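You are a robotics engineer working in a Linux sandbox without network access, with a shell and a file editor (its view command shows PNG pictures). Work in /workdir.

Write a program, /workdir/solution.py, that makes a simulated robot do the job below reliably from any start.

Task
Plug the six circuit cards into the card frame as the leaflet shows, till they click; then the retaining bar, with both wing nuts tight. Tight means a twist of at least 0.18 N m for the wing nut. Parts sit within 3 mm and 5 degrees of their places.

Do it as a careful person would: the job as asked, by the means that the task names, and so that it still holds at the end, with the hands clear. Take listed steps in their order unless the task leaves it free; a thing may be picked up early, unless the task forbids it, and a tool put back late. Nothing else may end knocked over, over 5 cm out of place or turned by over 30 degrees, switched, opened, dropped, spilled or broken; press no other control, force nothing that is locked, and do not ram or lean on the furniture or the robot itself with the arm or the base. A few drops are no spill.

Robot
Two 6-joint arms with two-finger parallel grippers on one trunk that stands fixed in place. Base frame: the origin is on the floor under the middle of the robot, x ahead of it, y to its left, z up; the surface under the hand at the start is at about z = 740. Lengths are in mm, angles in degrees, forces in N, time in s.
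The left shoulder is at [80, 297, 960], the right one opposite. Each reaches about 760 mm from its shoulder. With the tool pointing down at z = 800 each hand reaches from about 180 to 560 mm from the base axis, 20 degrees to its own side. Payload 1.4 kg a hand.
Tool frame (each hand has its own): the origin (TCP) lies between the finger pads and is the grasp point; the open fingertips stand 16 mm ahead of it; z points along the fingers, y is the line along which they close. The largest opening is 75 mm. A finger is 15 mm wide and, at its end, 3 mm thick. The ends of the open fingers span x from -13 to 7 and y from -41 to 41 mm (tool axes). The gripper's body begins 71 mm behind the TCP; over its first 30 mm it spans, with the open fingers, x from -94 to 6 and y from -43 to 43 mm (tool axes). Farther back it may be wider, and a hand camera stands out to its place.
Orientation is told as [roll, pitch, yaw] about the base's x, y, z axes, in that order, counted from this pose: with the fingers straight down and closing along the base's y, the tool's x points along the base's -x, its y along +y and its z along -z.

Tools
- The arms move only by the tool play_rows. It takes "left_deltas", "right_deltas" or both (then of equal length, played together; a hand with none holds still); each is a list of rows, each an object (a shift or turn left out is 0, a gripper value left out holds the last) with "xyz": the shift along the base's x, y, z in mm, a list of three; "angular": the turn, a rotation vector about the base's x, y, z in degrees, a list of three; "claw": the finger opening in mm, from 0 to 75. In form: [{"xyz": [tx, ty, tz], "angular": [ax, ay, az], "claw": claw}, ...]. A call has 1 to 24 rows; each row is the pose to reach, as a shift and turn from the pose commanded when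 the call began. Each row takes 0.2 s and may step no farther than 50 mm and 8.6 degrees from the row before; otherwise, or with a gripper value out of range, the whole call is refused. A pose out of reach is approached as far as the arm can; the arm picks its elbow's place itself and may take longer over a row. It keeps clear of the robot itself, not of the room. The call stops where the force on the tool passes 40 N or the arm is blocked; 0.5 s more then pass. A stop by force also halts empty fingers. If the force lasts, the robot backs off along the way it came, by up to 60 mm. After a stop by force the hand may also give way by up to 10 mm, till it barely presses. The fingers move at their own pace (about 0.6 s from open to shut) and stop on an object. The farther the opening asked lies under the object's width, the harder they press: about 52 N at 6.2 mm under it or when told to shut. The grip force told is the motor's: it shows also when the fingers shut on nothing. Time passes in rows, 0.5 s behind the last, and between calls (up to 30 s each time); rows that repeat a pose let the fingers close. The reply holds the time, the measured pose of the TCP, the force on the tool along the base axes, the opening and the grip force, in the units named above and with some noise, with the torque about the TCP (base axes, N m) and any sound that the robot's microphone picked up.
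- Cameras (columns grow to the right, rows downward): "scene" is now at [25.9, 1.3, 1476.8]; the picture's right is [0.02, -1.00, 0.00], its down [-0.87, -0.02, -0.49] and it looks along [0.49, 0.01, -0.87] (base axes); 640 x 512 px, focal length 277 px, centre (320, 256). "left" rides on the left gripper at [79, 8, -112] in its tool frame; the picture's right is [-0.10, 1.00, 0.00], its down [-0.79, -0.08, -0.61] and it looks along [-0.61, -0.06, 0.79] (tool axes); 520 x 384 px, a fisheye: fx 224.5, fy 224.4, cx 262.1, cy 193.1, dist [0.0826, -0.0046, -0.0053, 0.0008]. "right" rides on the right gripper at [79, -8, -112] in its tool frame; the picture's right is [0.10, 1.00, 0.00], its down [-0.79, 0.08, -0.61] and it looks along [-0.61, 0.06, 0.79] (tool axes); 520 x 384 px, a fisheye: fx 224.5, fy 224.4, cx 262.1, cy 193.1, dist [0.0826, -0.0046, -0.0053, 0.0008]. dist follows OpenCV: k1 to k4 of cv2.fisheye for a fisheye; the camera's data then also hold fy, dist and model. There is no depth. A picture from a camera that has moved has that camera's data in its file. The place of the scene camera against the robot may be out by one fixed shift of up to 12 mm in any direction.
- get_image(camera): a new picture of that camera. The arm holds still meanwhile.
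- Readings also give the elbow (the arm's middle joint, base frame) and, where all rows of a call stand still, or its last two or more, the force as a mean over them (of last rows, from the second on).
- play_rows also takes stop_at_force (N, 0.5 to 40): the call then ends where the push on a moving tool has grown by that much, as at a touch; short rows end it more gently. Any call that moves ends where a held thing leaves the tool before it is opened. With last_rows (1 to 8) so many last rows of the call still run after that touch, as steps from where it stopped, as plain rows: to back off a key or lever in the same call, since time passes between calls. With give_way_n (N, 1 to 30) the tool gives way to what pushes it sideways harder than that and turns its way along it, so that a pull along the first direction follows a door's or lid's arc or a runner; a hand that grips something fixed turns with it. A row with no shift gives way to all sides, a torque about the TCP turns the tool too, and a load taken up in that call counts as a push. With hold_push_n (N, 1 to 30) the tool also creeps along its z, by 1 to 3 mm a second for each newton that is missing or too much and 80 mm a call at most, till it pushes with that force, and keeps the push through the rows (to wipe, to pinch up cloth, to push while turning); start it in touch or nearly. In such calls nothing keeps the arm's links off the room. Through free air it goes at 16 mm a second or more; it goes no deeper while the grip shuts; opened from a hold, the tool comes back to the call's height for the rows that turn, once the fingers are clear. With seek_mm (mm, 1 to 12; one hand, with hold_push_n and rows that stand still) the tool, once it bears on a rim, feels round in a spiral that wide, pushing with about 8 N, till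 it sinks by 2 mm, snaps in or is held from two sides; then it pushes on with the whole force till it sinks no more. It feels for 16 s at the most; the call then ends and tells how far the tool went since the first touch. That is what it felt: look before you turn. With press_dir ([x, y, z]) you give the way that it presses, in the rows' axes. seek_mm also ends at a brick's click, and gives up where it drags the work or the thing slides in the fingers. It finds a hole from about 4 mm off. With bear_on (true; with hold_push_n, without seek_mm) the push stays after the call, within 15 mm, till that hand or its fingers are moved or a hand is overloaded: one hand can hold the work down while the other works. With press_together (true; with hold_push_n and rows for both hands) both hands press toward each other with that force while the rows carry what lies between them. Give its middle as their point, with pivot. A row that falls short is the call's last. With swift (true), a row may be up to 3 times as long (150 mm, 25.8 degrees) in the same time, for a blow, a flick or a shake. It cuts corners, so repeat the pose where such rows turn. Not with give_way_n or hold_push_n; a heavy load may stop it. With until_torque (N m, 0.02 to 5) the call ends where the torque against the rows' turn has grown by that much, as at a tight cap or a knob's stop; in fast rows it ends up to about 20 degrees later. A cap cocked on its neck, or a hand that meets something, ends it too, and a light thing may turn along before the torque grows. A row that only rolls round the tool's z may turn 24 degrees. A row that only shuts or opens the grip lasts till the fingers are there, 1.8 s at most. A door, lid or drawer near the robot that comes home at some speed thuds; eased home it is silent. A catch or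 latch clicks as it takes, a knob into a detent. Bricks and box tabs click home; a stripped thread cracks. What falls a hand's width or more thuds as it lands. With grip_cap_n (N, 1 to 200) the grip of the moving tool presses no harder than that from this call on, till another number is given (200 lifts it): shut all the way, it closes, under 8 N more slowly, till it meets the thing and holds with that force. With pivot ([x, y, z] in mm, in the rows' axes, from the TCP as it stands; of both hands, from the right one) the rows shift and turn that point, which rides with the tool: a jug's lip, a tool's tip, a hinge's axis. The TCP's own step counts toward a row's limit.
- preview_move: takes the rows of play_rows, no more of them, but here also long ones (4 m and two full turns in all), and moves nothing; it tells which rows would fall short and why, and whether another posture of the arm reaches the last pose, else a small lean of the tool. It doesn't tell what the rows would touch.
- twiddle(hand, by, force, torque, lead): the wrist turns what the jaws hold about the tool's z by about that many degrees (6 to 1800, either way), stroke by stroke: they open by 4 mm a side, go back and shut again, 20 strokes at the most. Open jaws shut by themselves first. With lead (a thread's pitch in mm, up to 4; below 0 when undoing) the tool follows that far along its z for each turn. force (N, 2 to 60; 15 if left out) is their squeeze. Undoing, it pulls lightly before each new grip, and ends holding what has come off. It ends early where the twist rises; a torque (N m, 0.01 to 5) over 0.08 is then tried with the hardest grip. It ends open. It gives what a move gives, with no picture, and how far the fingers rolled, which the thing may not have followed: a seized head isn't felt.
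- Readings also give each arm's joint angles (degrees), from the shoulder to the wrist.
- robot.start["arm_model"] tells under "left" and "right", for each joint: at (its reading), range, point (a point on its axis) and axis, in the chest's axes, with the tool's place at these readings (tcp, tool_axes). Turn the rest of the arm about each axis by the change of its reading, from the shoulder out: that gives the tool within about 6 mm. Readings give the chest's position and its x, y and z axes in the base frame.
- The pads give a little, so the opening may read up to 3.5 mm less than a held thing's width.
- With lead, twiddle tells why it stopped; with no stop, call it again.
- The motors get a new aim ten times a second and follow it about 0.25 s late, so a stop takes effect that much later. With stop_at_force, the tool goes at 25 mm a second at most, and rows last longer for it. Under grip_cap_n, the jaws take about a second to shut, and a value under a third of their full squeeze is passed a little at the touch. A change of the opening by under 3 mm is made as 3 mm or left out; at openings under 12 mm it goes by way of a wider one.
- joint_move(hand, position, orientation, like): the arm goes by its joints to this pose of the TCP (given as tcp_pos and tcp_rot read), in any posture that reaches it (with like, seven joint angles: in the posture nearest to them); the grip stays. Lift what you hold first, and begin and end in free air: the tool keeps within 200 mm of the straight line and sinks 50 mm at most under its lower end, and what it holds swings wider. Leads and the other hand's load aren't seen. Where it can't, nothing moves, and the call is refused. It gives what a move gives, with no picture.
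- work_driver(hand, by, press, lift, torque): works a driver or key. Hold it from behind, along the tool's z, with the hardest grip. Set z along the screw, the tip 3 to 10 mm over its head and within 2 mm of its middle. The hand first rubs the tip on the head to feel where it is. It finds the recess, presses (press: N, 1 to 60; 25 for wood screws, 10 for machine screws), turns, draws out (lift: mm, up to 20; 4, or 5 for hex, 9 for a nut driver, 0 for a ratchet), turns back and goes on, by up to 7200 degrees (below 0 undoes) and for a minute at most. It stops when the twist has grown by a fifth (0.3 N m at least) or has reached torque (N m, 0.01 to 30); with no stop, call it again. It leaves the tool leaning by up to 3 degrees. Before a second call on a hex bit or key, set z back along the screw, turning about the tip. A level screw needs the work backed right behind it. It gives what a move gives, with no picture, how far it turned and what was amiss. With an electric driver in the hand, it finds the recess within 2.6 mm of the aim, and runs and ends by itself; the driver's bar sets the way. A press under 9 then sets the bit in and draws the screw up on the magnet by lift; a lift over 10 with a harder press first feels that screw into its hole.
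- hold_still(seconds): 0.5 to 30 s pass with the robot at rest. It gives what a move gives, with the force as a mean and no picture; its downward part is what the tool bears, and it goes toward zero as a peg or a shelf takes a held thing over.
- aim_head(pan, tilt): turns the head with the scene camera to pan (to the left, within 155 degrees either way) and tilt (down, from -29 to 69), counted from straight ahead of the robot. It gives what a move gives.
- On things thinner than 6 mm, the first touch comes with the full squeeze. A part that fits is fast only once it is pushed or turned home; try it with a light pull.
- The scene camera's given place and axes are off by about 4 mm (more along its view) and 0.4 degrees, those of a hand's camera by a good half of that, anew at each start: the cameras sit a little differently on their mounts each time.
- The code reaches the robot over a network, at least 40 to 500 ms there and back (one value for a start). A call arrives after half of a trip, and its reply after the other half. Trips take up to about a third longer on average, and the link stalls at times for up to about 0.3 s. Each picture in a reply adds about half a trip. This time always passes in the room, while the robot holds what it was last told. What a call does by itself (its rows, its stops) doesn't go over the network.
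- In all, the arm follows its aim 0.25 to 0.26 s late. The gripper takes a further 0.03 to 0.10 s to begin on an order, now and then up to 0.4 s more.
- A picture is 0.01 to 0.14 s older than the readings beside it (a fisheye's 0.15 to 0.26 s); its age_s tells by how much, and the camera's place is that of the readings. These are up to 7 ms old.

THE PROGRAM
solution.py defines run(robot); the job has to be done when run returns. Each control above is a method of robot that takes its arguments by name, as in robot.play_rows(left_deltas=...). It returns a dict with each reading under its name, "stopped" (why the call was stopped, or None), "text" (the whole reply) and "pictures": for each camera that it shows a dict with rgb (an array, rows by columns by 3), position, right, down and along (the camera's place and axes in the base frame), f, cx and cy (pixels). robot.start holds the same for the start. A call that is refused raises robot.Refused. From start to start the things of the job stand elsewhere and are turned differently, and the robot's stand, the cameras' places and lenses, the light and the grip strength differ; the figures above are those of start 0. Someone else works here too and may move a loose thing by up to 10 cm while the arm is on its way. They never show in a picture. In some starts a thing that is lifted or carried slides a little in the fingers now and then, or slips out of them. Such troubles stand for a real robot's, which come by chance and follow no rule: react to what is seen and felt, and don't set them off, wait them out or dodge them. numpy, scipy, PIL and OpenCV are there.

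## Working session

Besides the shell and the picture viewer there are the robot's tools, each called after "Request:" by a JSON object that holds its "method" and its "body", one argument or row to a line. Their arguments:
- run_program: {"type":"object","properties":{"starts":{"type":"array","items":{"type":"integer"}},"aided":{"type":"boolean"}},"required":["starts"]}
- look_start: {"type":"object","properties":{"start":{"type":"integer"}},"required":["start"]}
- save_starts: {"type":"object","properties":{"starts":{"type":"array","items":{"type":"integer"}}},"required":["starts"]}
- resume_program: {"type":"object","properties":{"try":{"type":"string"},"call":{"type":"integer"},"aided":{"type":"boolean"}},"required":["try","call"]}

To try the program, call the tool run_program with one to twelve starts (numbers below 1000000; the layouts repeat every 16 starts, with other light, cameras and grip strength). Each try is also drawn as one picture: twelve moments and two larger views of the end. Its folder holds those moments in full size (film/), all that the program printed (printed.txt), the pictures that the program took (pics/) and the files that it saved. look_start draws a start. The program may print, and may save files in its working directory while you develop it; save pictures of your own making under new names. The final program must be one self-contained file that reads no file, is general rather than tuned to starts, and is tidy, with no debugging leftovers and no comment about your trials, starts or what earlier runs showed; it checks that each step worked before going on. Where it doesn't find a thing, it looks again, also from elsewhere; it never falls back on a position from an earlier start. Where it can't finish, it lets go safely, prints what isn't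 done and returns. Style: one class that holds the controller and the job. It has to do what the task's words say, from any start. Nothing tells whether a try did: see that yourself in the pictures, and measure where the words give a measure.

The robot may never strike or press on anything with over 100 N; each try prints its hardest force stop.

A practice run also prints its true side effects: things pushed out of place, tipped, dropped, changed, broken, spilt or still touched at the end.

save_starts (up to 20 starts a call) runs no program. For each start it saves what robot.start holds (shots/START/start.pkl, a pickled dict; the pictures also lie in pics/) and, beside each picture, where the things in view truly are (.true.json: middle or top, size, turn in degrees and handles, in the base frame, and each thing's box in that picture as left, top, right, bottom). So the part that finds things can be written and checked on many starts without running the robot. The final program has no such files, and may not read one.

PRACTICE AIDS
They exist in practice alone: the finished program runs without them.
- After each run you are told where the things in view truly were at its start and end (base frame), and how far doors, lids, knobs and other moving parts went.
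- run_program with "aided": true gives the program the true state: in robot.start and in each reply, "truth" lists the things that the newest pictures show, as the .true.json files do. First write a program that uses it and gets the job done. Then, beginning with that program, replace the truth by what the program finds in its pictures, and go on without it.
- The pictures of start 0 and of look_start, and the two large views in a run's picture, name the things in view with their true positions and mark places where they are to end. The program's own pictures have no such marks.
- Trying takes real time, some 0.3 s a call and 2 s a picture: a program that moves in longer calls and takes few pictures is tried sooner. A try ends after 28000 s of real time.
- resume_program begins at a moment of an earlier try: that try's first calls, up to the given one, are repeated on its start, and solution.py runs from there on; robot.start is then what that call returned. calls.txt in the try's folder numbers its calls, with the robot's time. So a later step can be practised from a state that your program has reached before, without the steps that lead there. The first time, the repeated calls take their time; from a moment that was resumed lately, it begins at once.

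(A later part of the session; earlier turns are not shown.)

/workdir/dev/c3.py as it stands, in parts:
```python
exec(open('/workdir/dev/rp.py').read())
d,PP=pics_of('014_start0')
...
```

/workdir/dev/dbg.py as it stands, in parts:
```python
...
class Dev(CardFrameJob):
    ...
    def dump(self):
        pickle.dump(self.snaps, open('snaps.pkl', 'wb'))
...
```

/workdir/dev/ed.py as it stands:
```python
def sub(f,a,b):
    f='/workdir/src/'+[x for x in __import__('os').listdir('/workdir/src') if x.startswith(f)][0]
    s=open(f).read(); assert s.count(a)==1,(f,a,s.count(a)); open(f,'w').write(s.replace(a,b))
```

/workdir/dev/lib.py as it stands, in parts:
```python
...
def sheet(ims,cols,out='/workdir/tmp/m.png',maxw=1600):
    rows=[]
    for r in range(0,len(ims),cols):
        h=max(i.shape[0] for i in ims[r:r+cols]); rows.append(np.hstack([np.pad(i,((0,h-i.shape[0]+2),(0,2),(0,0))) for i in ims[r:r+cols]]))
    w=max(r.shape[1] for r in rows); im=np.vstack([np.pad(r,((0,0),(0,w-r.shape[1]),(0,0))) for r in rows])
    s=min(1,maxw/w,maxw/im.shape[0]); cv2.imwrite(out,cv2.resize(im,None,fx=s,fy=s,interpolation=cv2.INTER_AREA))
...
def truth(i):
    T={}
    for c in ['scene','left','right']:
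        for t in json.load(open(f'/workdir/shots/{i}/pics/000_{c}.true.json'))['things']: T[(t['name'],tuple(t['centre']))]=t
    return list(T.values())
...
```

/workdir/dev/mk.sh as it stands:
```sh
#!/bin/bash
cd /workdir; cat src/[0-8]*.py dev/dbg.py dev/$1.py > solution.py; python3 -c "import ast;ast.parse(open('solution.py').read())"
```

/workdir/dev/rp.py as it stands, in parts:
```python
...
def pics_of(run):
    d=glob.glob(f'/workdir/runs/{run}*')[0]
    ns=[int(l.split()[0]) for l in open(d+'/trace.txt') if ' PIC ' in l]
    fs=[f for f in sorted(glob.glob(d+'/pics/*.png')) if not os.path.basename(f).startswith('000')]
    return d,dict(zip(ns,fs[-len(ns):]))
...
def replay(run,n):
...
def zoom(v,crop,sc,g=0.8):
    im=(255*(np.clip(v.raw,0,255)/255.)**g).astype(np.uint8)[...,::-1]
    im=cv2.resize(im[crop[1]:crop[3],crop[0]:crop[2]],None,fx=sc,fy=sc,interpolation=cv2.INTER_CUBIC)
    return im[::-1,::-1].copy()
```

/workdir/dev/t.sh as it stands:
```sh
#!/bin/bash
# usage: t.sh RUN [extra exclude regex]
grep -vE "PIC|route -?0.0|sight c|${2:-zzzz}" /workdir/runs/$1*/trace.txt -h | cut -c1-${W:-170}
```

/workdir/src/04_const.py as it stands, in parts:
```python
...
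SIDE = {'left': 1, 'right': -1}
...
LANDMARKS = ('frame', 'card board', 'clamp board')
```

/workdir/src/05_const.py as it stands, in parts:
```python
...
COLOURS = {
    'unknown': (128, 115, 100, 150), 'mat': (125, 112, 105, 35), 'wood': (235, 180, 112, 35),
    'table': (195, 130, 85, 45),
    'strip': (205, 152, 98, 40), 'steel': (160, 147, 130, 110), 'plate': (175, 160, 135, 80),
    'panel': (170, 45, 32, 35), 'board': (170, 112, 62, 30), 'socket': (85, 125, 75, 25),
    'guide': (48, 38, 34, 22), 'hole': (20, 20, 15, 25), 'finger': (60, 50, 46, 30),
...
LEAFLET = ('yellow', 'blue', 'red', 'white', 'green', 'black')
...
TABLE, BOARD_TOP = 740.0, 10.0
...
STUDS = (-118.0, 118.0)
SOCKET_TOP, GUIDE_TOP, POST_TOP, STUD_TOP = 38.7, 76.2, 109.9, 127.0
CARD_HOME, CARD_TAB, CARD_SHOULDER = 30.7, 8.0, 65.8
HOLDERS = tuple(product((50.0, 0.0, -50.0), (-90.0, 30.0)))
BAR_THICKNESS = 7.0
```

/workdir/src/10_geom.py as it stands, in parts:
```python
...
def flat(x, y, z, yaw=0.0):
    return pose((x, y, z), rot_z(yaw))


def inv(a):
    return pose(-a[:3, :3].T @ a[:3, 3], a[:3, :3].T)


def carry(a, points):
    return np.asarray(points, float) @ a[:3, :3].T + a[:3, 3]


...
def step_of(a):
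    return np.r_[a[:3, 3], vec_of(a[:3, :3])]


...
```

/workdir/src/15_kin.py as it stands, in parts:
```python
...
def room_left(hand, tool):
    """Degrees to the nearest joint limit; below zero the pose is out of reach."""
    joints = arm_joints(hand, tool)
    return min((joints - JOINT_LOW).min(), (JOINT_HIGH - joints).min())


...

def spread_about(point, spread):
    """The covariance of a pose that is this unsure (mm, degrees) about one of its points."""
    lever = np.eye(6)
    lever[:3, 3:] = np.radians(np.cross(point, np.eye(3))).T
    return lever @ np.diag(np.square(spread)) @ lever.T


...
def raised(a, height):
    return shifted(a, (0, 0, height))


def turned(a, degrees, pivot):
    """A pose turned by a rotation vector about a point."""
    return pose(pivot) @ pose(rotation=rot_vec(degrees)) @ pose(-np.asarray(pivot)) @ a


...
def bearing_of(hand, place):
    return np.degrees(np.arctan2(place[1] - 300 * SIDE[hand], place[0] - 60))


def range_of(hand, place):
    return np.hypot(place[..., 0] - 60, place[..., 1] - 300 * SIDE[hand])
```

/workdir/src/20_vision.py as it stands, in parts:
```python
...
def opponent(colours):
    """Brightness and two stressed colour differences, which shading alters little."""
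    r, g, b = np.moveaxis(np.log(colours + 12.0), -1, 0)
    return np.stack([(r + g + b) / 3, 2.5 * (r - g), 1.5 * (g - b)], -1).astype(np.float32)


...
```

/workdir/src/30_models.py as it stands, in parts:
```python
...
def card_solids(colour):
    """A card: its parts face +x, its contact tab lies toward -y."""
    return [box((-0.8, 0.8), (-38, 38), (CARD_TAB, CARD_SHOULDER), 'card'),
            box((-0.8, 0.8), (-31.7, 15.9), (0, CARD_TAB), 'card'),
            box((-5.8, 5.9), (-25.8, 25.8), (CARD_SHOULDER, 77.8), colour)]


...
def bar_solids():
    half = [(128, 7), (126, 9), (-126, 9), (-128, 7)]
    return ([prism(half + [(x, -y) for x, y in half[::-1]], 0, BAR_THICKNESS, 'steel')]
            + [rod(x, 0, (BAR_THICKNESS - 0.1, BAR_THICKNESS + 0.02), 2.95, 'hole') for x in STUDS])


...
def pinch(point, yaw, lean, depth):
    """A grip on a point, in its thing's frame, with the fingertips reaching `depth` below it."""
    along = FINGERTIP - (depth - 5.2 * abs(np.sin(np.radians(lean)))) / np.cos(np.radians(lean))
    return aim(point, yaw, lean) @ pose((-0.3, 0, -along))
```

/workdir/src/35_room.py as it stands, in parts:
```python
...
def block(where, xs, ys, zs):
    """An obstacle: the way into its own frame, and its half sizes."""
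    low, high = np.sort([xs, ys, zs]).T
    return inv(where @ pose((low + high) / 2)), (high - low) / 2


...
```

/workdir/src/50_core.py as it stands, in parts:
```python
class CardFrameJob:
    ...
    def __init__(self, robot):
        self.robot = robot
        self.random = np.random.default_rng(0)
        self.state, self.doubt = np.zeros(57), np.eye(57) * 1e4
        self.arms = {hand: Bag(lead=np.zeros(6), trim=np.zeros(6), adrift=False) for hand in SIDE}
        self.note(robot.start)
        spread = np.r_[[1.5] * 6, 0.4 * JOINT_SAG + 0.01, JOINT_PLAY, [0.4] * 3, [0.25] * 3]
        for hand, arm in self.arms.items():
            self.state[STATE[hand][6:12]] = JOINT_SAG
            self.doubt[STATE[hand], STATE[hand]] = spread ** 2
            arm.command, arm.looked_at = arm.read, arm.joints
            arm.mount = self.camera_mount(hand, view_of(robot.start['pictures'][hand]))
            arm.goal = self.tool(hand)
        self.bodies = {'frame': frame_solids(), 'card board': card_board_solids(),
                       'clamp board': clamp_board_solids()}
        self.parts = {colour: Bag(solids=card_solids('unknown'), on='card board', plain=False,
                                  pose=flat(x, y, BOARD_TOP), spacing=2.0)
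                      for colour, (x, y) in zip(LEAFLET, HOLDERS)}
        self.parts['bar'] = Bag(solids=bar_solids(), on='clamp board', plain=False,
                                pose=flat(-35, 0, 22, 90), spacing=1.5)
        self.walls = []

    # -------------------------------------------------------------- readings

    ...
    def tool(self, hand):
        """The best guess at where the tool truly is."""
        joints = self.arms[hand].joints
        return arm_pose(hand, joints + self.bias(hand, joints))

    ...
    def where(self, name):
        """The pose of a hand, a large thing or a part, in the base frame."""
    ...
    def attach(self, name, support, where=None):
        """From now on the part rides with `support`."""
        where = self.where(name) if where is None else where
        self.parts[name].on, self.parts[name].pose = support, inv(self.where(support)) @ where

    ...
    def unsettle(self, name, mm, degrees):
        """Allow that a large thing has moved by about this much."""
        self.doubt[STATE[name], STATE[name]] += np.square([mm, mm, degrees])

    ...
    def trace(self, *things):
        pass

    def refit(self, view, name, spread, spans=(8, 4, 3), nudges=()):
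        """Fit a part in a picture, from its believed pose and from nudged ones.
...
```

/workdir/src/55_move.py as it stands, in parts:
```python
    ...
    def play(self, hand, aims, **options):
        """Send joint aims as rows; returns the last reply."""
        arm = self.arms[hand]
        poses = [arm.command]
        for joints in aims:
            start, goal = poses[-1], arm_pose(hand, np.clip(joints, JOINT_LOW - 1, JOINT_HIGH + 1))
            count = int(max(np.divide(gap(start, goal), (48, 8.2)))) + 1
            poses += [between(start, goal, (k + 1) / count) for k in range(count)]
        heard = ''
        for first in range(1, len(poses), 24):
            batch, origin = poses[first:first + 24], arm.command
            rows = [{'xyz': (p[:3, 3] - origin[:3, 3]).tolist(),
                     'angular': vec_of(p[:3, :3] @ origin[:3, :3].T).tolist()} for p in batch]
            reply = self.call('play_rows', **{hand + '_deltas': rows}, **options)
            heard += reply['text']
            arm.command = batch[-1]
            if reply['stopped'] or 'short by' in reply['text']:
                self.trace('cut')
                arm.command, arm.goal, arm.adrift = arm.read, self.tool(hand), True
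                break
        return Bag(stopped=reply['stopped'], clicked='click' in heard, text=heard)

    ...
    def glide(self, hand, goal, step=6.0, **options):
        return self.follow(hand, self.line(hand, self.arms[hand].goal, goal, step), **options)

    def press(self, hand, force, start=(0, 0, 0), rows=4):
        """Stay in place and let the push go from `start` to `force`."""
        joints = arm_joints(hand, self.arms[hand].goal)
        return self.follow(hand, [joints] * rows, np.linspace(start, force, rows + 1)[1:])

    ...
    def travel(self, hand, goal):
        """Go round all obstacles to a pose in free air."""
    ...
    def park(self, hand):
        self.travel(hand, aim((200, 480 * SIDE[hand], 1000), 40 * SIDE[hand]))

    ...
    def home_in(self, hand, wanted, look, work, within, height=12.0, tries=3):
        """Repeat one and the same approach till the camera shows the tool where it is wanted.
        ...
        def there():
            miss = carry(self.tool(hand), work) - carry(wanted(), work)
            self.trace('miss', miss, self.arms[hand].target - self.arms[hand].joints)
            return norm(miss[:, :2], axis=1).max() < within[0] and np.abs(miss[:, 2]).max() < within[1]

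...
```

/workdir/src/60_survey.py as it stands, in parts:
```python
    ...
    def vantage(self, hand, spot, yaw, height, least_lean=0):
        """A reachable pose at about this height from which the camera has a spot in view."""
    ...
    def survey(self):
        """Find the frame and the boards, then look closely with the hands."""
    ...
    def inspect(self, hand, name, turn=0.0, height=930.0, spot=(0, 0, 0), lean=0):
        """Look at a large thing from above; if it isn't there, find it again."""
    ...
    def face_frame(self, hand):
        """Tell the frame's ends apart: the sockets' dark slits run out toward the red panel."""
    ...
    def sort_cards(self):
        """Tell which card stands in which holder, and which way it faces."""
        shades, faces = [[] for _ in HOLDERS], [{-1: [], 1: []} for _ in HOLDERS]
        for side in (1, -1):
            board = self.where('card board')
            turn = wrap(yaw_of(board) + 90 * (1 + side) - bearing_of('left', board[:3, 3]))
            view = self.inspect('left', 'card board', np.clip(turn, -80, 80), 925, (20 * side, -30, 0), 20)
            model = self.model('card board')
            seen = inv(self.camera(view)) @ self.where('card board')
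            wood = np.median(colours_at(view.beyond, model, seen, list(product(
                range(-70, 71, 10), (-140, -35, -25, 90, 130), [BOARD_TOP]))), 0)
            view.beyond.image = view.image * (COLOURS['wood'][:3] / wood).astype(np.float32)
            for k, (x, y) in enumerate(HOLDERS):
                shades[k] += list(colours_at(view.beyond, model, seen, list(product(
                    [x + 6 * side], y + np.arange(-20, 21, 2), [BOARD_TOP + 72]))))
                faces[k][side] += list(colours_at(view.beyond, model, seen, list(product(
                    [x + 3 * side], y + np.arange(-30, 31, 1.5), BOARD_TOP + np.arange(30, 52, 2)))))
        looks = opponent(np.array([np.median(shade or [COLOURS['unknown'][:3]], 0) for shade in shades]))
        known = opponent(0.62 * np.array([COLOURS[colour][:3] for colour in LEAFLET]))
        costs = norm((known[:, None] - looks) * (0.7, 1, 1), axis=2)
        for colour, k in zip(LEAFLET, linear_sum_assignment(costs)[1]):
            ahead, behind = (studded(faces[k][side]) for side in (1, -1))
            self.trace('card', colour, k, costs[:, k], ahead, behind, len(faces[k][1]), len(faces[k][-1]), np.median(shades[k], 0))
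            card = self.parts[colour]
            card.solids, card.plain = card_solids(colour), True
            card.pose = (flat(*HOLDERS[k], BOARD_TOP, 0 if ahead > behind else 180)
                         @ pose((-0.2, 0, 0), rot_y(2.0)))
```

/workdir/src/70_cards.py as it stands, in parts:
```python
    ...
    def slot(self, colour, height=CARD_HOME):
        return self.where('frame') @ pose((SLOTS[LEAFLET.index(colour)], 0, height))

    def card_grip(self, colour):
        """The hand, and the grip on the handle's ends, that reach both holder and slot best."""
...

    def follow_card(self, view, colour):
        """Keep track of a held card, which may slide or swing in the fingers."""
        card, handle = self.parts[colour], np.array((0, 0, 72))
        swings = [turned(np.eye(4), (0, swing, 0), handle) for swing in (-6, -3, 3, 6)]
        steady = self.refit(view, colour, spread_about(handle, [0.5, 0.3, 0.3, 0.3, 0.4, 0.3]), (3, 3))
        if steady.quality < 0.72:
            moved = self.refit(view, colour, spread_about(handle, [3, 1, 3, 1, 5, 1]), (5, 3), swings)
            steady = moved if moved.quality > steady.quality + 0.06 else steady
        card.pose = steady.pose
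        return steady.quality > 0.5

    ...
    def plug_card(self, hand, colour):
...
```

```bash
cd /workdir && dev/t.sh 015_start5 "miss|sight|refit|push|eased" | head -50; cat dev/c2.py; python3 - <<'EOF'
exec(open('/workdir/dev/lib.py').read())
for i in range(16):
    T=truth(i); b=[t for t in T if t['name']=='clamp board'][0]; B=flat(*b['centre'][:2],740,b['yaw'])
    print(i,[(carry(inv(B),t['centre']).round().tolist(),t['yaw'],t['tilt'],t['foot_top_z'],round(range_of('right',np.array(t['centre'])))) for t in T if 'nut' in t['name']])
EOF
```

```text
4 9s overview card board 0.51 [319. 317.] -87.00
4 9s overview clamp board 0.61 [ 350. -156.5] -93.00
4 9s overview frame 0.80 [305. 75.] -33.00
6 15s facing 4.3423805
11 27s card yellow 3 [1.05 3.58 2.63 2.58 3.54 2.52] 0.32 0.00 451 451 [174.08 95.34 11.2 ]
11 27s card blue 0 [2.13 0.62 3.16 0.7 2.28 0.62] 0.39 0.08 451 451 [57.09 61.18 76.85]
11 27s card red 1 [2.23 3.51 0.79 2.64 4.48 2.36] 0.00 0.29 451 451 [113.24 33.77 14.09]
11 27s card white 4 [1.29 1.87 2.3 0.78 2.85 1.02] 0.34 0.00 451 451 [198.21 142.13 98.6 ]
11 27s card green 5 [0.78 2.06 3.31 1.33 1.83 1.4 ] 0.30 0.00 451 451 [90.07 95.94 32.4 ]
11 27s card black 2 [1.41 2.09 2.01 1.35 3.03 0.87] 0.36 0.00 451 451 [52.46 31.13 18.17]
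11 27s grip yellow 0.00 left 0 0 25.83
15 33s at [-0.03 0.08 0.43 0.41 0.15 0.14]
16 35s width 50.90
18 37s in hand [-0.29 0.39 -0.31 0.25 1.36 -0.35]
24 48s homed True
25 51s in guides [-0.28 0.05 29.21 0.16 0.09 -0.04] [0.2, -0.2, 5.4]
26 54s over socket [ 0.14 -0.27 15.49 0.17 -0.02 -0.04] [0.9, -0.3, 7.3]
27 54s seen [-0.58 0.28 15.66 0.16 0.48 -0.04] None
28 56s on socket [-0.28 -0.12 6.93 0.01 -0.05 -0.04] [0.5, -0.1, 6.6]
32 61s TEXT heard: snap
40 70s end [-0.04 0.01 -1.09 0.11 -0.21 -0.02] None
42 73s grip blue 0.00 left 0 0 21.40
46 81s at [ 1.06 -0.42 0.05 0.04 0.6 0.06]
47 82s width 50.90
49 85s in hand [-3.53 0.26 0.84 0.03 0.39 0.06]
54 95s homed True
55 98s in guides [ 0.61 0.14 29.08 0.1 -0.5 0.18] [0.0, 0.3, 5.4]
56 100s over socket [ 1.05 0.08 17.08 0.12 -0.72 0.17] [1.1, 0.0, 6.9]
57 100s seen [ 0.82 -0.18 17.81 0.13 -0.67 -0.02] None
58 102s on socket [ 0.96 -0.03 8.21 0.12 -0.59 -0.04] [0.4, -1.2, 6.6]
62 107s TEXT heard: snap
70 116s end [ 0.5 -0.12 -1.43 0.07 -0. 0.07] None
72 120s grip red 0.00 left 0 0 22.58
76 129s at [-1.3 0.47 0.64 -0.16 -0.11 -0.22]
77 131s width 50.90
79 133s in hand [ 1.66 0.17 0.19 0.28 -0.19 0.51]
84 142s homed True
85 145s in guides [ 1.94 -0.71 29.19 -0.1 -0.48 -0.06] [-1.3, 1.6, 4.7]
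86 148s over socket [ 1.66 -0.64 20.03 -0.02 -0.37 -0.05] [1.2, -0.1, 6.9]
87 148s seen [ 0.9 -0.24 20.59 -0.02 -0.16 0.05] None
88 150s on socket [ 0.79 -0.32 10.3 -0. -0.27 0.06] [1.0, 0.4, 7.0]
92 155s TEXT heard: snap
100 164s end [ 0.4 -0.24 -1.17 -0.21 0.09 0.04] None
exec(open('dev/lib.py').read())
COLOURS['strip']=(215,160,100,40); COLOURS['steel']=(150,135,122,110)
P=dict(BL=155,BW=85,bx=-35,by=0,bt=0,bl=128,bw=9,bz0=12,bz1=19,bc=2,hx=118,hr=3.1,rx=-35,ry=90,rw=5,rl=32,ry2=-90,p1x=40,p1y=-80,p2x=40,p2y=20,ph=8,pr=2,
  nx=47,ny=111,nt=-35,nl=0,nr=0,R=6,H=10,wt=2,a0=5.5,b0=1.5,a1=16,b1=8,a2=15.3,b2=17,a3=12.5,b3=19,a4=9.5,b4=17.5,a5=5,b5=9.5,br=2.5,mx=-78,my=-91,mt=-93,ml=0,mr=0)
def nut(P):
    P=Bag(**P); out=[(getattr(P,f'a{i}'),getattr(P,f'b{i}')) for i in range(6)]
    return [rod(0,0,(0,P.H),P.R,'steel'),rod(0,0,(-.02,P.H+.02),P.br,'hole')]+[loft([(s*a,-P.wt,b) for a,b in out],[(s*a,P.wt,b) for a,b in out],'steel') for s in(-1,1)]
def bar(P):
    P=Bag(**P)
    o=[(P.bl,P.bw-P.bc),(P.bl-P.bc,P.bw),(P.bc-P.bl,P.bw),(-P.bl,P.bw-P.bc)]; o+=[(x,-y) for x,y in o[::-1]]
    return [prism(o,P.bz0,P.bz1,'steel')]+[rod(s*P.hx,0,(P.bz1-.1,P.bz1+.02),P.hr,'hole') for s in(-1,1)]
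def lie(x,y,t,l,r): return flat(x,y,6,t)@pose((0,0,0),rot_x(90+l)@rot_z(r))@pose((0,0,-9.5))
def board(Q):
    P=Bag(**Q)
    S=[blind(box((-130,85),(-170,190),(-11,-10),'mat')),box((-P.BW,P.BW),(-P.BL,P.BL),(-10,0),'wood')]
    S+=[box((P.rx-P.rl,P.rx+P.rl),(y-P.rw,y+P.rw),(0,12),'strip') for y in(P.ry,P.ry2)]
    S+=[rod(x,y,(0,P.ph),P.pr,'strip') for x,y in((P.p1x,P.p1y),(P.p2x,P.p2y))]
    return S+placed(bar(Q),flat(P.bx,P.by,0,90+P.bt))+placed(nut(Q),lie(P.nx,P.ny,P.nt,P.nl,P.nr))+placed(nut(Q),lie(P.mx,P.my,P.mt,P.ml,P.mr))
if __name__=='__main__':
    V=prep(load('007'),0); M=model_of(board(P)); G=flat(395,-247,750,-94); shots=[]
    print(carry(inv(G),[[502,-302,756],[309,-161,756],[398,-212,765]]))
    for i in range(24,38):
        v=V[i]
        f=max((fit_edges([(v,inv(v.pose))],M,G@pose((a,b,0)),[10]*3+[3]*3,spans=(20,14,8,5)) for a in (-6,0,6) for b in (-6,0,6)),key=lambda f:f.quality)
        print(i,'%.2f'%f.quality,step_of(inv(G)@f.pose))
        shots.append(Bag(views=[(v,inv(v.pose))],pose=f.pose,i=i))
    sheet([overlay(V[s.i],[(model_of(board(P),1.5),inv(V[s.i].pose)@s.pose)],1.7) for s in (shots[0],shots[9],shots[10],shots[13])],2)
    P=bundle(board,P,[k for k in P if k not in('BL','bc','bz0','wt','b3')],shots,spans=(6,5,4,4,3,3,3,2,2,2),spacing=1.5,verbose=False)
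    pickle.dump((P,shots),open('tmp/c2.pkl','wb'))
    M=model_of(board(P),.6); ims=[]
    for s in shots[1:8]+[shots[11]]:
        v=V[s.i]; p=project(v,carry(inv(v.pose)@s.pose,[P['nx'],P['ny'],6] if s.i!=35 else [P['mx'],P['my'],6])).astype(int)
        ims.append(overlay(v,[(M,inv(v.pose)@s.pose)],5.5,crop=(p[0]-36,max(p[1]-32,0),p[0]+36,p[1]+32)))
    sheet(ims,4)
0 [([-80.0, -92.0, 16.0], 174.0, 90, [750.0, 762.0], 285), ([47.0, 111.0, 16.0], -125.0, 90, [750.0, 762.0], 442)]
1 [([6.0, 119.0, 16.0], -78.0, 90, [750.0, 762.0], 483), ([42.0, 49.0, 16.0], -142.0, 90, [750.0, 762.0], 408)]
2 [([-79.0, 34.0, 16.0], -137.0, 90, [750.0, 762.0], 478), ([85.0, -135.0, 16.0], -123.0, 90, [750.0, 762.0], 274)]
3 [([-114.0, -15.0, 6.0], -1.0, 115, [736.0, 755.0], 440), ([74.0, 37.0, 16.0], -1.0, 90, [750.0, 762.0], 473)]
4 [([15.0, -112.0, 16.0], 19.0, 90, [750.0, 762.0], 306), ([40.0, -22.0, 16.0], -3.0, 90, [750.0, 762.0], 397)]
5 [([12.0, -161.0, 9.0], 33.0, 75, [734.0, 763.0], 188), ([74.0, -74.0, 16.0], 71.0, 90, [750.0, 762.0], 220)]
6 [([25.0, 103.0, 16.0], 104.0, 90, [750.0, 762.0], 416), ([-79.0, -59.0, 16.0], 85.0, 90, [750.0, 762.0], 249)]
7 [([5.0, 28.0, 16.0], -13.0, 90, [750.0, 762.0], 460), ([34.0, -146.0, 16.0], 160.0, 90, [750.0, 762.0], 289)]
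8 [([25.0, 60.0, 16.0], -114.0, 90, [750.0, 762.0], 424), ([56.0, -112.0, 16.0], -164.0, 90, [750.0, 762.0], 251)]
9 [([11.0, -161.0, 9.0], 137.0, 75, [734.0, 763.0], 294), ([-91.0, -58.0, 9.0], -40.0, 76, [734.0, 763.0], 433)]
10 [([10.0, -112.0, 16.0], 51.0, 90, [750.0, 762.0], 252), ([13.0, -41.0, 16.0], 169.0, 90, [750.0, 762.0], 323)]
11 [([67.0, -37.0, 16.0], -146.0, 90, [750.0, 762.0], 440), ([-79.0, 5.0, 16.0], -97.0, 90, [750.0, 762.0], 462)]
12 [([89.0, -96.0, 10.0], -163.0, 66, [738.0, 762.0], 261), ([11.0, -25.0, 16.0], -55.0, 90, [750.0, 762.0], 311)]
13 [([16.0, -51.0, 16.0], 14.0, 90, [750.0, 762.0], 368), ([13.0, 41.0, 16.0], 126.0, 90, [750.0, 762.0], 459)]
14 [([77.0, 25.0, 16.0], -111.0, 90, [750.0, 762.0], 454), ([41.0, 73.0, 16.0], 27.0, 90, [750.0, 762.0], 497)]
15 [([-81.0, -94.0, 16.0], 168.0, 90, [750.0, 762.0], 317), ([51.0, -145.0, 16.0], 59.0, 90, [750.0, 762.0], 246)]
```

```bash
cd /workdir && python3 - <<'EOF'
exec(open('dev/ed.py').read())
sub('60',"known = opponent(0.62 * np.array([COLOURS[colour][:3] for colour in LEAFLET]))","known = opponent(np.array([COLOURS[colour][:3] for colour in LEAFLET]) * (0.66, 0.54, 0.43))")
sub('60',"np.arange(30, 52, 2)","np.arange(30, 46, 1.5)")
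sub('05',"CARD_HOME, CARD_TAB, CARD_SHOULDER = 30.7,","CARD_HOME, CARD_TAB, CARD_SHOULDER = 29.8,")
sub('55',"clicked='click' in heard","clicked='snap' in heard or 'click' in heard")
EOF
cat > src/65_hold.py <<'EOF'
    # -------------------------------------------------------------- taking hold

    def locate(self, view, name):
        """Follow a resting part in a picture; says whether it is still there."""
        part = self.parts[name]
        found = self.refit(view, name, part.at_rest)
        if found.quality > part.least_quality:
            part.pose = found.pose
        return found.quality > part.least_quality

    def track(self, view, name, sure=True):
        """Follow a held part, which may slide or swing in the fingers; says whether it is there."""
        part = self.parts[name]
        pads = inv(part.pose) @ pose((0, 0, 10))
        swings = [turned(np.eye(4), swing * pads[:3, 1], pads[:3, 3]) for swing in (-6, -3, 3, 6)]
        tight = [0.5, 0.3, 0.3, 0.3, 0.4, 0.3] if sure else [1.5, 1, 1, 0.7, 1.5, 0.7]
        found = self.refit(view, name, spread_about(pads, tight), (3, 3), [] if sure else swings[1:3])
        if found.quality < part.least_quality + 0.17:
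            moved = self.refit(view, name, spread_about(pads, [3, 1, 3, 1, 5, 1]), (5, 3), swings)
            found = moved if moved.quality > found.quality + 0.06 else found
        if found.quality > part.least_quality:
            part.pose = found.pose
        return found.quality > part.least_quality

    def take(self, hand, name, wanted, opening, rise):
        """Grip a part with the tool at `wanted()` and lift it; says whether it came along."""
        def look():
            return self.locate(self.look(hand), name)

        self.grip(hand, opening)
        self.travel(hand, raised(wanted(), 25))
        if not (look() and self.home_in(hand, wanted, look, [(0, 0, 10)], (1.5, 1.2))):
            return False
        self.trace('at', step_of(inv(wanted()) @ self.tool(hand)))
        width = self.grip(hand, 0)
        self.trace('width', width)
        support = self.parts[name].on
        self.attach(name, hand)
        before = self.parts[name].pose
        self.glide(hand, raised(self.arms[hand].goal, rise), 6)
        if support in LANDMARKS:
            self.unsettle(support, 1.5, 0.5)
        held = self.track(self.look(hand), name, sure=False)
        self.trace('in hand', step_of(self.parts[name].pose @ inv(before)))
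        return held

    def steer(self, hand, name, place, points, within, height):
        """Bring a held part to `place()` above the frame, judged by some of its points."""
        part = self.parts[name]

        def wanted():
            return place() @ inv(part.pose)

        def look():
            view = self.look(hand)
            return self.track(view, name) and 'frame' in view.sighted

        self.travel(hand, raised(wanted(), height + 5))
        return look() and self.home_in(hand, wanted, look, carry(part.pose, points), within, height)

    def lower(self, hand, name, place, step=3.0):
        """Move a held part straight to a place; returns how far above it the part stays."""
        self.glide(hand, place @ inv(self.parts[name].pose), step)
        self.trace('lowered', step_of(inv(place) @ self.where(name)), self.reply.get(hand + '_contact_force'))
        return self.where(name)[2, 3] - place[2, 3]

    def let_go(self, hand, name, support, opening, rise=25.0):
        self.grip(hand, opening)
        self.attach(name, support)
        self.glide(hand, raised(self.arms[hand].goal, rise), 8)

EOF
python3 - <<'EOF'
import os; os.chdir('/workdir')
exec(open('dev/ed.py').read())
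sub('15','''def spread_about(point, spread):
    """The covariance of a pose that is this unsure (mm, degrees) about one of its points."""
    lever = np.eye(6)
    lever[:3, 3:] = np.radians(np.cross(point, np.eye(3))).T
    return lever @ np.diag(np.square(spread)) @ lever.T
''','''def spread_about(axes, spread):
    """The covariance of a pose that is this unsure (mm, degrees) along and about some axes in it."""
    turn = axes[:3, :3]
    lever = np.block([[turn, np.radians(np.cross(axes[:3, 3], turn.T)).T], [np.zeros((3, 3)), turn]])
    return lever @ np.diag(np.square(spread)) @ lever.T
''')
sub('50','''        self.parts = {colour: Bag(solids=card_solids('unknown'), on='card board', plain=False,
                                  pose=flat(x, y, BOARD_TOP), spacing=2.0)
                      for colour, (x, y) in zip(LEAFLET, HOLDERS)}
        self.parts['bar'] = Bag(solids=bar_solids(), on='clamp board', plain=False,
                                pose=flat(-35, 0, 22, 90), spacing=1.5)
''','''        self.parts = {colour: Bag(solids=card_solids('unknown'), on='card board', plain=False,
                                  pose=flat(x, y, BOARD_TOP), spacing=2.0, least_quality=0.55,
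                                  at_rest=[0.7, 1.5, 0.2, 0.2, 1, 0.5])
                      for colour, (x, y) in zip(LEAFLET, HOLDERS)}
        self.parts['bar'] = Bag(solids=bar_solids(), on='clamp board', plain=False,
                                pose=flat(-35, 0, 22, 90), spacing=1.5, least_quality=0.45,
                                at_rest=[2, 2, 0.2, 0.2, 0.1, 1])
''')
s=open('src/70_cards.py').read()
s=s[:s.index('    def follow_card')]+'''    def plug_card(self, colour):
        hand, grip = self.card_grip(colour)
        if not self.take(hand, colour, lambda: self.where(colour) @ grip, 66, 30):
            return False
        corners = [(0, -38, CARD_TAB), (0, 38, CARD_TAB)]
        if not self.steer(hand, colour, lambda: self.slot(colour, GUIDE_TOP - 3), corners, (1.3, 3), 10):
            return False
        self.lower(hand, colour, self.slot(colour, GUIDE_TOP - 21))
        self.lower(hand, colour, self.slot(colour))
        reply = self.press(hand, (0, 0, -20), rows=8)
        self.trace('pushed', reply.clicked, self.reply.get(hand + '_contact_force'))
        self.press(hand, (0, 0, 0), (0, 0, -20))
        self.track(self.look(hand), colour)
        self.trace('end', step_of(inv(self.slot(colour)) @ self.where(colour)))
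        self.let_go(hand, colour, 'frame', 66)
        self.parts[colour].pose = inv(self.where('frame')) @ self.slot(colour)
        return True

'''
open('src/70_cards.py','w').write(s)
open('src/72_bar.py','w').write('''    # -------------------------------------------------------------- the bar

    def bar_grip(self):
        """The hand, grip and way round that reach both the bar and the studs best."""
        options = []
        for hand, yaw, flip, lean in product(SIDE, (0, 180), (0, 180), range(0, 46, 5)):
            grip = pinch((0, 0, BAR_THICKNESS / 2), yaw, lean, 7)
            take, put = self.where('bar') @ grip, self.where('frame') @ flat(0, 0, POST_TOP, flip) @ grip
            room = min(room_left(hand, p) for p in (take, raised(take, 35), put, raised(put, 38)))
            options.append((lean / 10 + max(12 - room, 0) / 2, hand, yaw, lean, room, flip, grip))
        best = min(options, key=lambda option: option[0])
        self.trace('grip', *best[:6])
        return best[1], best[-1], best[-2]

    def lay_bar(self):
        hand, grip, flip = self.bar_grip()

        def place(height):
            return self.where('frame') @ flat(0, 0, height, flip)

        self.locate(self.inspect(hand, 'clamp board', spot=(-35, 0, 0)), 'bar')
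        if not self.take(hand, 'bar', lambda: self.where('bar') @ grip, 36, 30):
            return False
        holes = [(x, 0, 0) for x in STUDS]
        if not self.steer(hand, 'bar', lambda: place(STUD_TOP + 3), holes, (1.0, 2), 10):
            self.trace('not steered')
        self.lower(hand, 'bar', place(STUD_TOP - 8), 2)
        self.track(self.look(hand), 'bar')
        self.lower(hand, 'bar', place(POST_TOP), 2)
        self.track(self.look(hand), 'bar')
        self.trace('end', step_of(inv(place(POST_TOP)) @ self.where('bar')))
        self.let_go(hand, 'bar', 'frame', 36)
        return True

''')
EOF
cat > dev/x5.py <<'EOF'
def main(j):
    j.survey()
    j.face_frame('left')
    j.park('left')
    j.lay_bar()
    j.inspect('right','frame',0,950)
    for y in (-90,80): j.inspect('right','clamp board',0,900,(0,y,0))
EOF
dev/mk.sh x5
```

```text
(no output)
```

Request:
{"method": "run_program", "body": {
  "starts": [0,5]
}}

```text
start 0: the program ran to its end; ended at 69 s after 38 calls; force stops 0; side effects: none; picture: runs/016_start0/film.png
truly, at the start (base frame, mm): card frame middle [412.0, 32.0, 804.0], turned -55.0 degrees; retaining bar middle [398.0, -212.0, 765.0], turned -4.0 degrees; yellow circuit card middle [421.0, 290.0, 789.0], turned -88.0 degrees; blue circuit card middle [303.0, 237.0, 789.0], turned -88.0 degrees; red circuit card middle [423.0, 246.0, 789.0], turned 92.0 degrees; white circuit card middle [300.0, 337.0, 789.0], turned -88.0 degrees; green circuit card middle [420.0, 340.0, 789.0], turned -88.0 degrees; black circuit card middle [301.0, 287.0, 789.0], turned -88.0 degrees; wing nut middle [309.0, -161.0, 756.0], turned 174.0 degrees; wing nut middle [502.0, -302.0, 756.0], turned -125.0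 degrees; slotted board middle [391.0, 292.0, 753.0], turned -88.0 degrees; clamp board middle [395.0, -247.0, 751.0], turned -94.0 degrees
truly, at the end (base frame, mm): card frame middle [412.0, 32.0, 804.0], turned -55.0 degrees; retaining bar middle [412.0, 33.0, 853.0], turned -55.0 degrees; yellow circuit card middle [421.0, 290.0, 789.0], turned -88.0 degrees; blue circuit card middle [303.0, 237.0, 789.0], turned -88.0 degrees; red circuit card middle [423.0, 246.0, 789.0], turned 92.0 degrees; white circuit card middle [300.0, 337.0, 789.0], turned -88.0 degrees; green circuit card middle [420.0, 340.0, 789.0], turned -88.0 degrees; black circuit card middle [301.0, 287.0, 789.0], turned -88.0 degrees; wing nut middle [309.0, -161.0, 756.0], turned 174.0 degrees; wing nut middle [502.0, -302.0, 756.0], turned -125.0 degrees; clamp board middle [395.0, -247.0, 751.0], turned -94.0 degrees; putty tin middle [470.0, -475.0, 757.0], turned -100.0 degrees; record brush middle [565.0, -475.0, 759.0], turned -8.0 degrees; fluid bottle middle [655.0, -480.0, 782.0], turned -90.0 degrees; control unit leaflet middle [719.0, 25.0, 873.0], turned -88.0 degrees; slotted board middle [391.0, 292.0, 753.0], turned -88.0 degrees

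start 5: the program ran to its end; ended at 71 s after 38 calls; force stops 0; side effects: none; picture: runs/016_start5/film.png
truly, at the start (base frame, mm): card frame middle [304.0, 74.0, 804.0], turned -33.0 degrees; retaining bar middle [350.0, -126.0, 765.0], turned -4.0 degrees; yellow circuit card middle [346.0, 316.0, 789.0], turned -89.0 degrees; blue circuit card middle [227.0, 263.0, 789.0], turned -89.0 degrees; red circuit card middle [347.0, 271.0, 789.0], turned 91.0 degrees; white circuit card middle [225.0, 363.0, 789.0], turned -89.0 degrees; green circuit card middle [345.0, 366.0, 789.0], turned -89.0 degrees; black circuit card middle [226.0, 313.0, 789.0], turned -89.0 degrees; wing nut middle [187.0, -162.0, 749.0], turned 33.0 degrees; wing nut middle [269.0, -230.0, 756.0], turned 71.0 degrees; slotted board middle [316.0, 318.0, 753.0], turned -89.0 degrees; clamp board middle [348.0, -161.0, 751.0], turned -94.0 degrees; control unit leaflet middle [648.0, 72.0, 873.0], turned -94.0 degrees
truly, at the end (base frame, mm): card frame middle [304.0, 74.0, 804.0], turned -33.0 degrees; retaining bar middle [305.0, 75.0, 853.0], turned -33.0 degrees; yellow circuit card middle [346.0, 316.0, 789.0], turned -89.0 degrees; blue circuit card middle [227.0, 263.0, 789.0], turned -89.0 degrees; red circuit card middle [347.0, 271.0, 789.0], turned 91.0 degrees; white circuit card middle [225.0, 363.0, 789.0], turned -89.0 degrees; green circuit card middle [345.0, 366.0, 789.0], turned -89.0 degrees; black circuit card middle [226.0, 313.0, 789.0], turned -89.0 degrees; wing nut middle [187.0, -162.0, 749.0], turned 33.0 degrees; wing nut middle [269.0, -230.0, 756.0], turned 71.0 degrees; clamp board middle [348.0, -161.0, 751.0], turned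 -94.0 degrees; control unit leaflet middle [648.0, 72.0, 873.0], turned -94.0 degrees; putty tin middle [420.0, -425.0, 757.0], turned -100.0 degrees; record brush middle [515.0, -425.0, 759.0], turned -8.0 degrees; slotted board middle [316.0, 318.0, 753.0], turned -89.0 degrees; fluid bottle middle [605.0, -430.0, 782.0], turned -90.0 degrees
```

```bash
cd /workdir && dev/t.sh 016_start0 "overview"; dev/t.sh 016_start5 "overview"
```

```text
6 14s sight frame q0.80 n1864 [-11.82 16.86 -8.36 1.46 2.69 -3.65] 4.71
6 14s facing 4.825918
7 20s grip 2.55 right 0 0 6.91 0
9 23s sight frame q0.77 n2487 [-0.27 0.03 -1.76 -0.72 -0.02 0.25] 2.53
9 23s refit bar q0.84 n487 [ 0.71 0.58 -0.01 0.05 0. -0.1 ]
12 27s sight frame q0.75 n1388 [-0.22 -1.26 -0.1 -0.15 -0.21 0.08] 2.61
12 27s refit bar q0.82 n444 [ 0. -0.16 -0. 0. 0.01 0.06]
13 29s miss [[-0.89 -0.05 -0.5 ]] [-0.06 -0.05 -0.06 -0.04 -0.1 -0.12]
14 29s sight frame q0.75 n1177 [ 0.07 -0.32 -0.37 -0.23 -0.2 -0.03] 1.60
14 29s refit bar q0.84 n240 [-0. -0.03 -0.01 -0. 0. -0.01]
14 29s miss [[-0.84 -0.33 -1.03]] [-0.06 -0.05 -0.06 -0.04 -0.1 -0.12]
14 29s at [ 0.8 -0.37 1.03 0.11 0.09 0.02]
15 31s width 17.20
17 33s sight frame q0.74 n1440 [ 0.22 -0.79 0.06 -0.23 -0.14 0.05] 1.84
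17 33s refit bar q0.67 n240 [ 0. -0.07 -0.43 -0.02 0.01 -0.08]
17 33s in hand [-0.01 -0.07 0.43 0.02 0.01 0.08]
19 38s sight frame q0.79 n1208 [-1.56 -2.54 1.78 -0.3 0.09 -0.1 ] 2.71
19 38s refit bar q0.79 n240 [ 0. 0.01 -0.11 -0.02 -0.12 -0.03]
20 40s miss [[-0.99 -0.87 -3.98] [-1.09 -0.93 -1.95]] [-0.17 -0.07 -0.46 0.19 -0.47 -0.2 ]
21 43s miss [[-1.31 -0.02 -2.46] [-1.05 0.16 -2.48]] [-0.09 -0.21 -0.17 0.08 0.02 -0.01]
22 45s miss [[-0.62 -1.15 -1.56] [-0.03 -0.74 -0.72]] [-0.01 0.18 -0.56 0.36 -0.2 0.17]
24 47s sight frame q0.78 n1175 [-0.7 -0.05 -0.06 -0.1 0.07 -0.02] 0.60
24 47s refit bar q0.80 n240 [ 0. 0.01 -0.09 -0.01 -0.1 -0.05]
24 47s miss [[ 0.16 -1.03 -0.78] [-0.41 -1.43 0.33]] [ 0.01 -0.07 0.1 -0.25 -0.08 -0.11]
25 50s miss [[-0.89 -0.41 0.14] [-0.78 -0.33 0.04]] [-0.02 0.3 -0.54 0.26 0.02 0.02]
26 50s sight frame q0.78 n1169 [ 0.19 -0.19 0.14 -0.02 -0.03 0.04] 0.20
26 50s refit bar q0.80 n240 [ 0. -0.01 -0.08 -0.01 -0.1 -0.03]
26 50s miss [[-0.76 -0.14 -0.22] [-0.87 -0.22 0.04]] [-0.02 0.3 -0.54 0.26 0.02 0.02]
27 53s lowered [ 0.05 0.68 -1.22 0.09 -0.28 -0.03] [0.1, 1.1, -0.2]
28 53s sight frame q0.78 n1161 [-0.48 0.42 -0.06 0.07 0.1 0.01] 0.44
28 53s refit bar q0.79 n240 [ 0. -0. -0.07 -0.01 -0.06 -0.01]
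29 55s lowered [ 0.44 0.33 -1.44 -0.17 -0.42 -0.04] [0.8, 0.0, -0.7]
30 55s sight frame q0.79 n1140 [-0. 0.13 0.04 0.02 0.09 0.01] 0.13
30 55s refit bar q0.79 n240 [ 0. 0. -0.05 -0.01 -0.04 -0.01]
30 55s end [ 0.32 0.23 -1.5 -0.19 -0.5 -0.04]
34 63s sight frame q0.78 n2029 [ 0.15 -0.3 1.5 0.31 0.23 -0.18] 3.32
36 66s sight frame q0.78 n2122 [ 0.74 -0.41 0.47 0.21 -0.1 0.07] 2.65
38 69s sight frame q0.77 n1519 [-0.45 0.09 -0.24 -0.42 -0.01 0.12] 2.85
6 15s sight frame q0.81 n2015 [ -7.34 -12.44 -7.18 -0.77 0.41 6.88] 6.39
6 15s facing 4.4611826
7 20s grip 0.00 right 0 0 14.16 0
9 23s sight frame q0.74 n2304 [-1.47 0.59 0.89 0.86 -0.1 -0.06] 5.59
9 23s refit bar q0.84 n578 [-0.78 -0.15 0.1 0.06 -0.01 -0.04]
12 28s sight frame q0.71 n1085 [-0.03 0.41 1.02 0.02 0.01 -0.15] 3.18
12 28s refit bar q0.81 n275 [-0. 0.32 0.01 0. 0. 0.05]
13 30s miss [[-1.04 -0.91 -0.93]] [ 0.01 -0.13 -0.07 -0.05 -0.06 0.11]
14 30s sight frame q0.70 n1062 [-0.12 -0.61 -0.43 -0.28 -0.22 -0.07] 2.51
14 30s refit bar q0.80 n229 [-0. 0.16 -0. -0. 0. -0.07]
14 30s miss [[-0.5 -1.22 -0.39]] [ 0.01 -0.13 -0.07 -0.05 -0.06 0.11]
14 30s at [ 0.39 -1.23 0.38 0.12 0.26 -0.04]
15 32s width 17.20
17 34s sight frame q0.71 n1224 [-0.08 -0.32 0.23 -0.28 0.01 -0.08] 1.18
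17 34s refit bar q0.75 n212 [-0.01 -0.67 -0.52 -0. 0.18 0. ]
17 34s in hand [-0.03 -0.67 0.52 0. 0.18 -0.01]
19 39s sight frame q0.75 n1171 [-0.86 2.57 -0.5 -0.12 0.05 -0.29] 4.54
19 39s refit bar q0.71 n231 [-0. -0.05 -0.04 -0. 0.04 -0.1 ]
20 42s miss [[ 0.29 -1.87 -1.6 ] [ 0.85 -1.03 -1.59]] [ 0.16 -0.34 0.22 -0.25 -0.04 0.4 ]
21 44s miss [[-0.99 -1.24 -2.21] [-1.06 -1.32 -0.32]] [-0.19 0.31 -0.73 0.38 -0.46 -0.22]
22 46s miss [[ 0.23 -0.09 -0.9 ] [-0.4 -1.02 -1.5 ]] [ 0.09 0.02 -0.33 0.24 0.14 -0.18]
24 49s sight frame q0.75 n1171 [-0.92 -0.97 -0.06 -0.23 -0.11 0.07] 1.86
24 49s refit bar q0.71 n231 [-0. -0.01 -0.03 -0. 0.04 -0.04]
24 49s miss [[ 1.45 -1.73 0.76] [ 1.44 -1.74 0.46]] [ 0.2 0.05 0.02 -0.24 0.07 0.34]
25 52s miss [[-0.3 -0.91 -0.97] [-0.26 -0.84 0.09]] [-0.06 0.39 -0.72 0.52 -0.25 -0.04]
26 52s sight frame q0.76 n1171 [ 0.25 -0.07 0.21 -0.02 -0.23 0.02] 0.68
26 52s refit bar q0.71 n230 [-0.01 0. 0.04 0. 0.22 -0. ]
26 52s miss [[-0.22 -0.84 -0.48] [-0.22 -0.84 -0.64]] [-0.06 0.39 -0.72 0.52 -0.25 -0.04]
27 55s lowered [-0.64 1.13 0.48 0.18 0.04 0.12] [0.5, -0.3, -0.2]
28 55s sight frame q0.75 n1117 [-0.32 0.8 0.09 -0.01 -0.07 0.01] 1.18
28 55s refit bar q0.70 n230 [-0. -0.02 -0.05 -0. -0.01 -0.01]
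29 57s lowered [-0.54 0.26 -0.01 -0.01 0.01 0.08] [0.6, 0.0, 0.7]
30 57s sight frame q0.73 n1079 [ 0.26 -0.2 -0.02 -0.08 -0.06 -0.04] 0.16
30 57s refit bar q0.70 n230 [-0. -0. -0.02 -0. 0. -0. ]
30 57s end [-0.75 0.37 0.1 0.02 0. 0.12]
34 64s sight frame q0.70 n2248 [-0.07 1.03 0.58 0.02 0.22 -0.2 ] 1.44
36 68s sight frame q0.73 n1541 [ 0.09 -0.55 0.06 0.09 0.07 0.03] 1.16
38 71s sight frame q0.72 n1487 [-0.9 0.41 -1.07 -0.06 0.11 0.2 ] 2.39
```

```bash
cd /workdir && cat > tmp/a.py <<'EOF'
exec(open('/workdir/dev/rp.py').read())
ims=[]
for run in ('016_start0','016_start5'):
  d,PP=pics_of(run)
  for n in sorted(PP)[-2:]:
    j,v=replay(run,n); ims.append(zoom(v,(0,0,520,300),1.54,1))
sheet(ims,2)
EOF
python3 tmp/a.py
```

```text
(no output)
```

View /workdir/tmp/m.png

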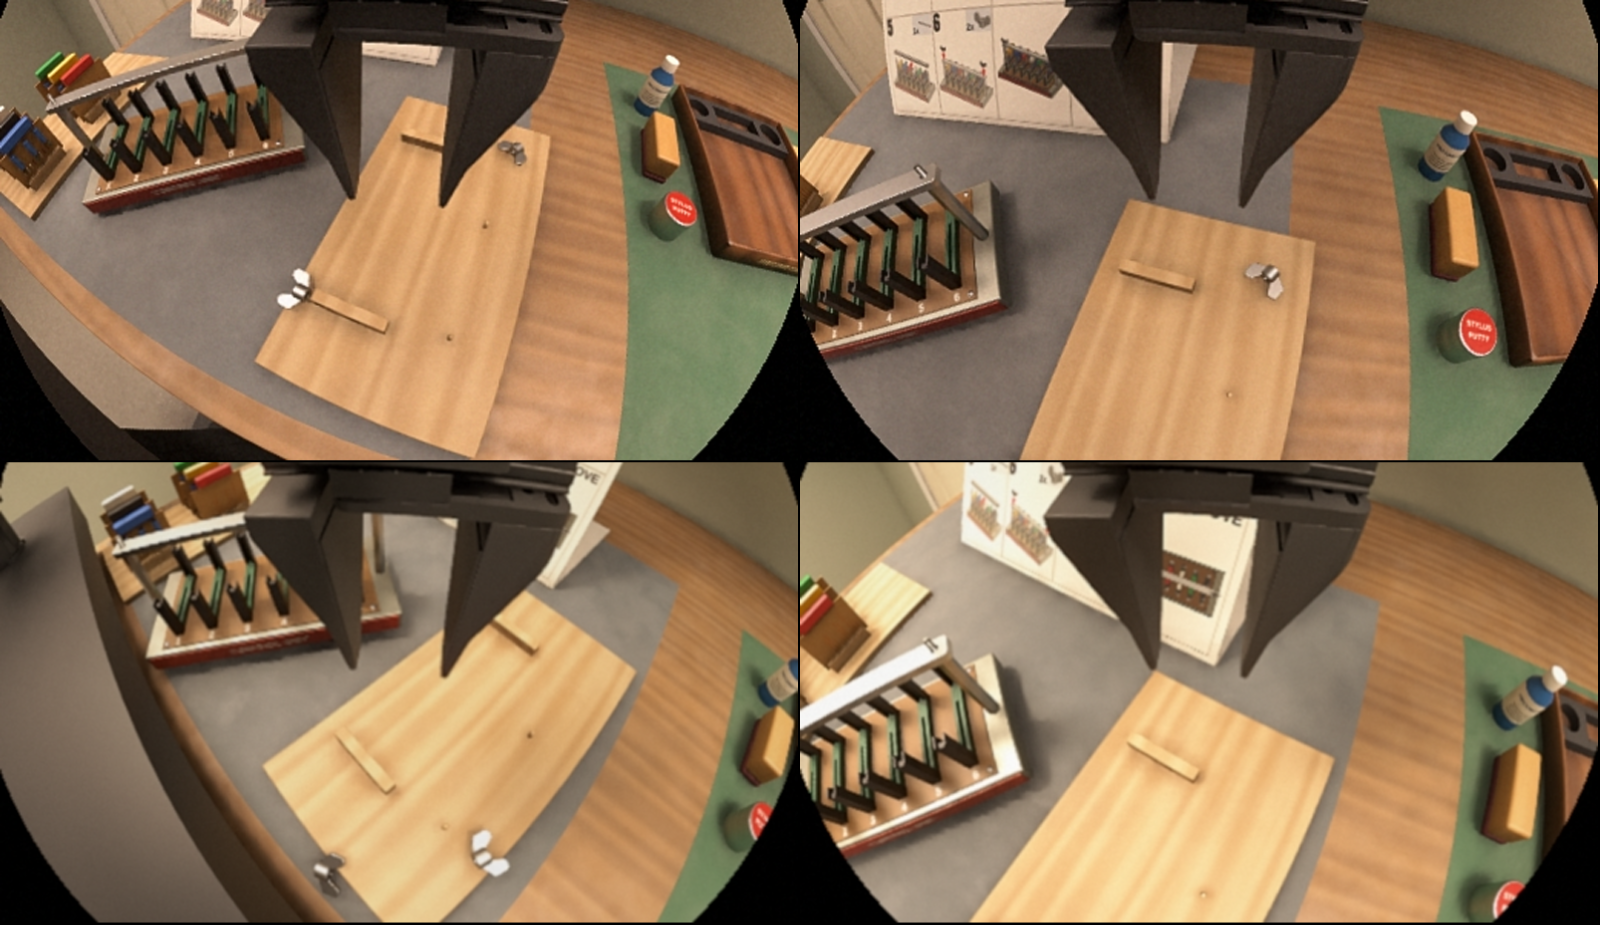

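```bash
cd /workdir && cat > dev/x6.py <<'EOF'
def main(j):
    j.survey()
    nuts={}
    def see():
        for t in j.reply.get('truth',[]):
            if 'nut' in t['name']: nuts[tuple(t['centre'])]=t
    j.grip('right',44)
    for y in (-70,90): j.inspect('right','clamp board',0,900,(0,y,0)); see()
    pickle.dump(list(nuts.values()),open('nuts.pkl','wb'))
    for c in list(nuts):
        c=np.array(c)
        for turn in (-45,45):
            b=bearing_of('right',c)
            try: j.travel('right',j.vantage('right',c,b+turn,805))
            except RuntimeError as e: print(e); continue
            j.look('right')
EOF
dev/mk.sh x6
```

```text
(no output)
```

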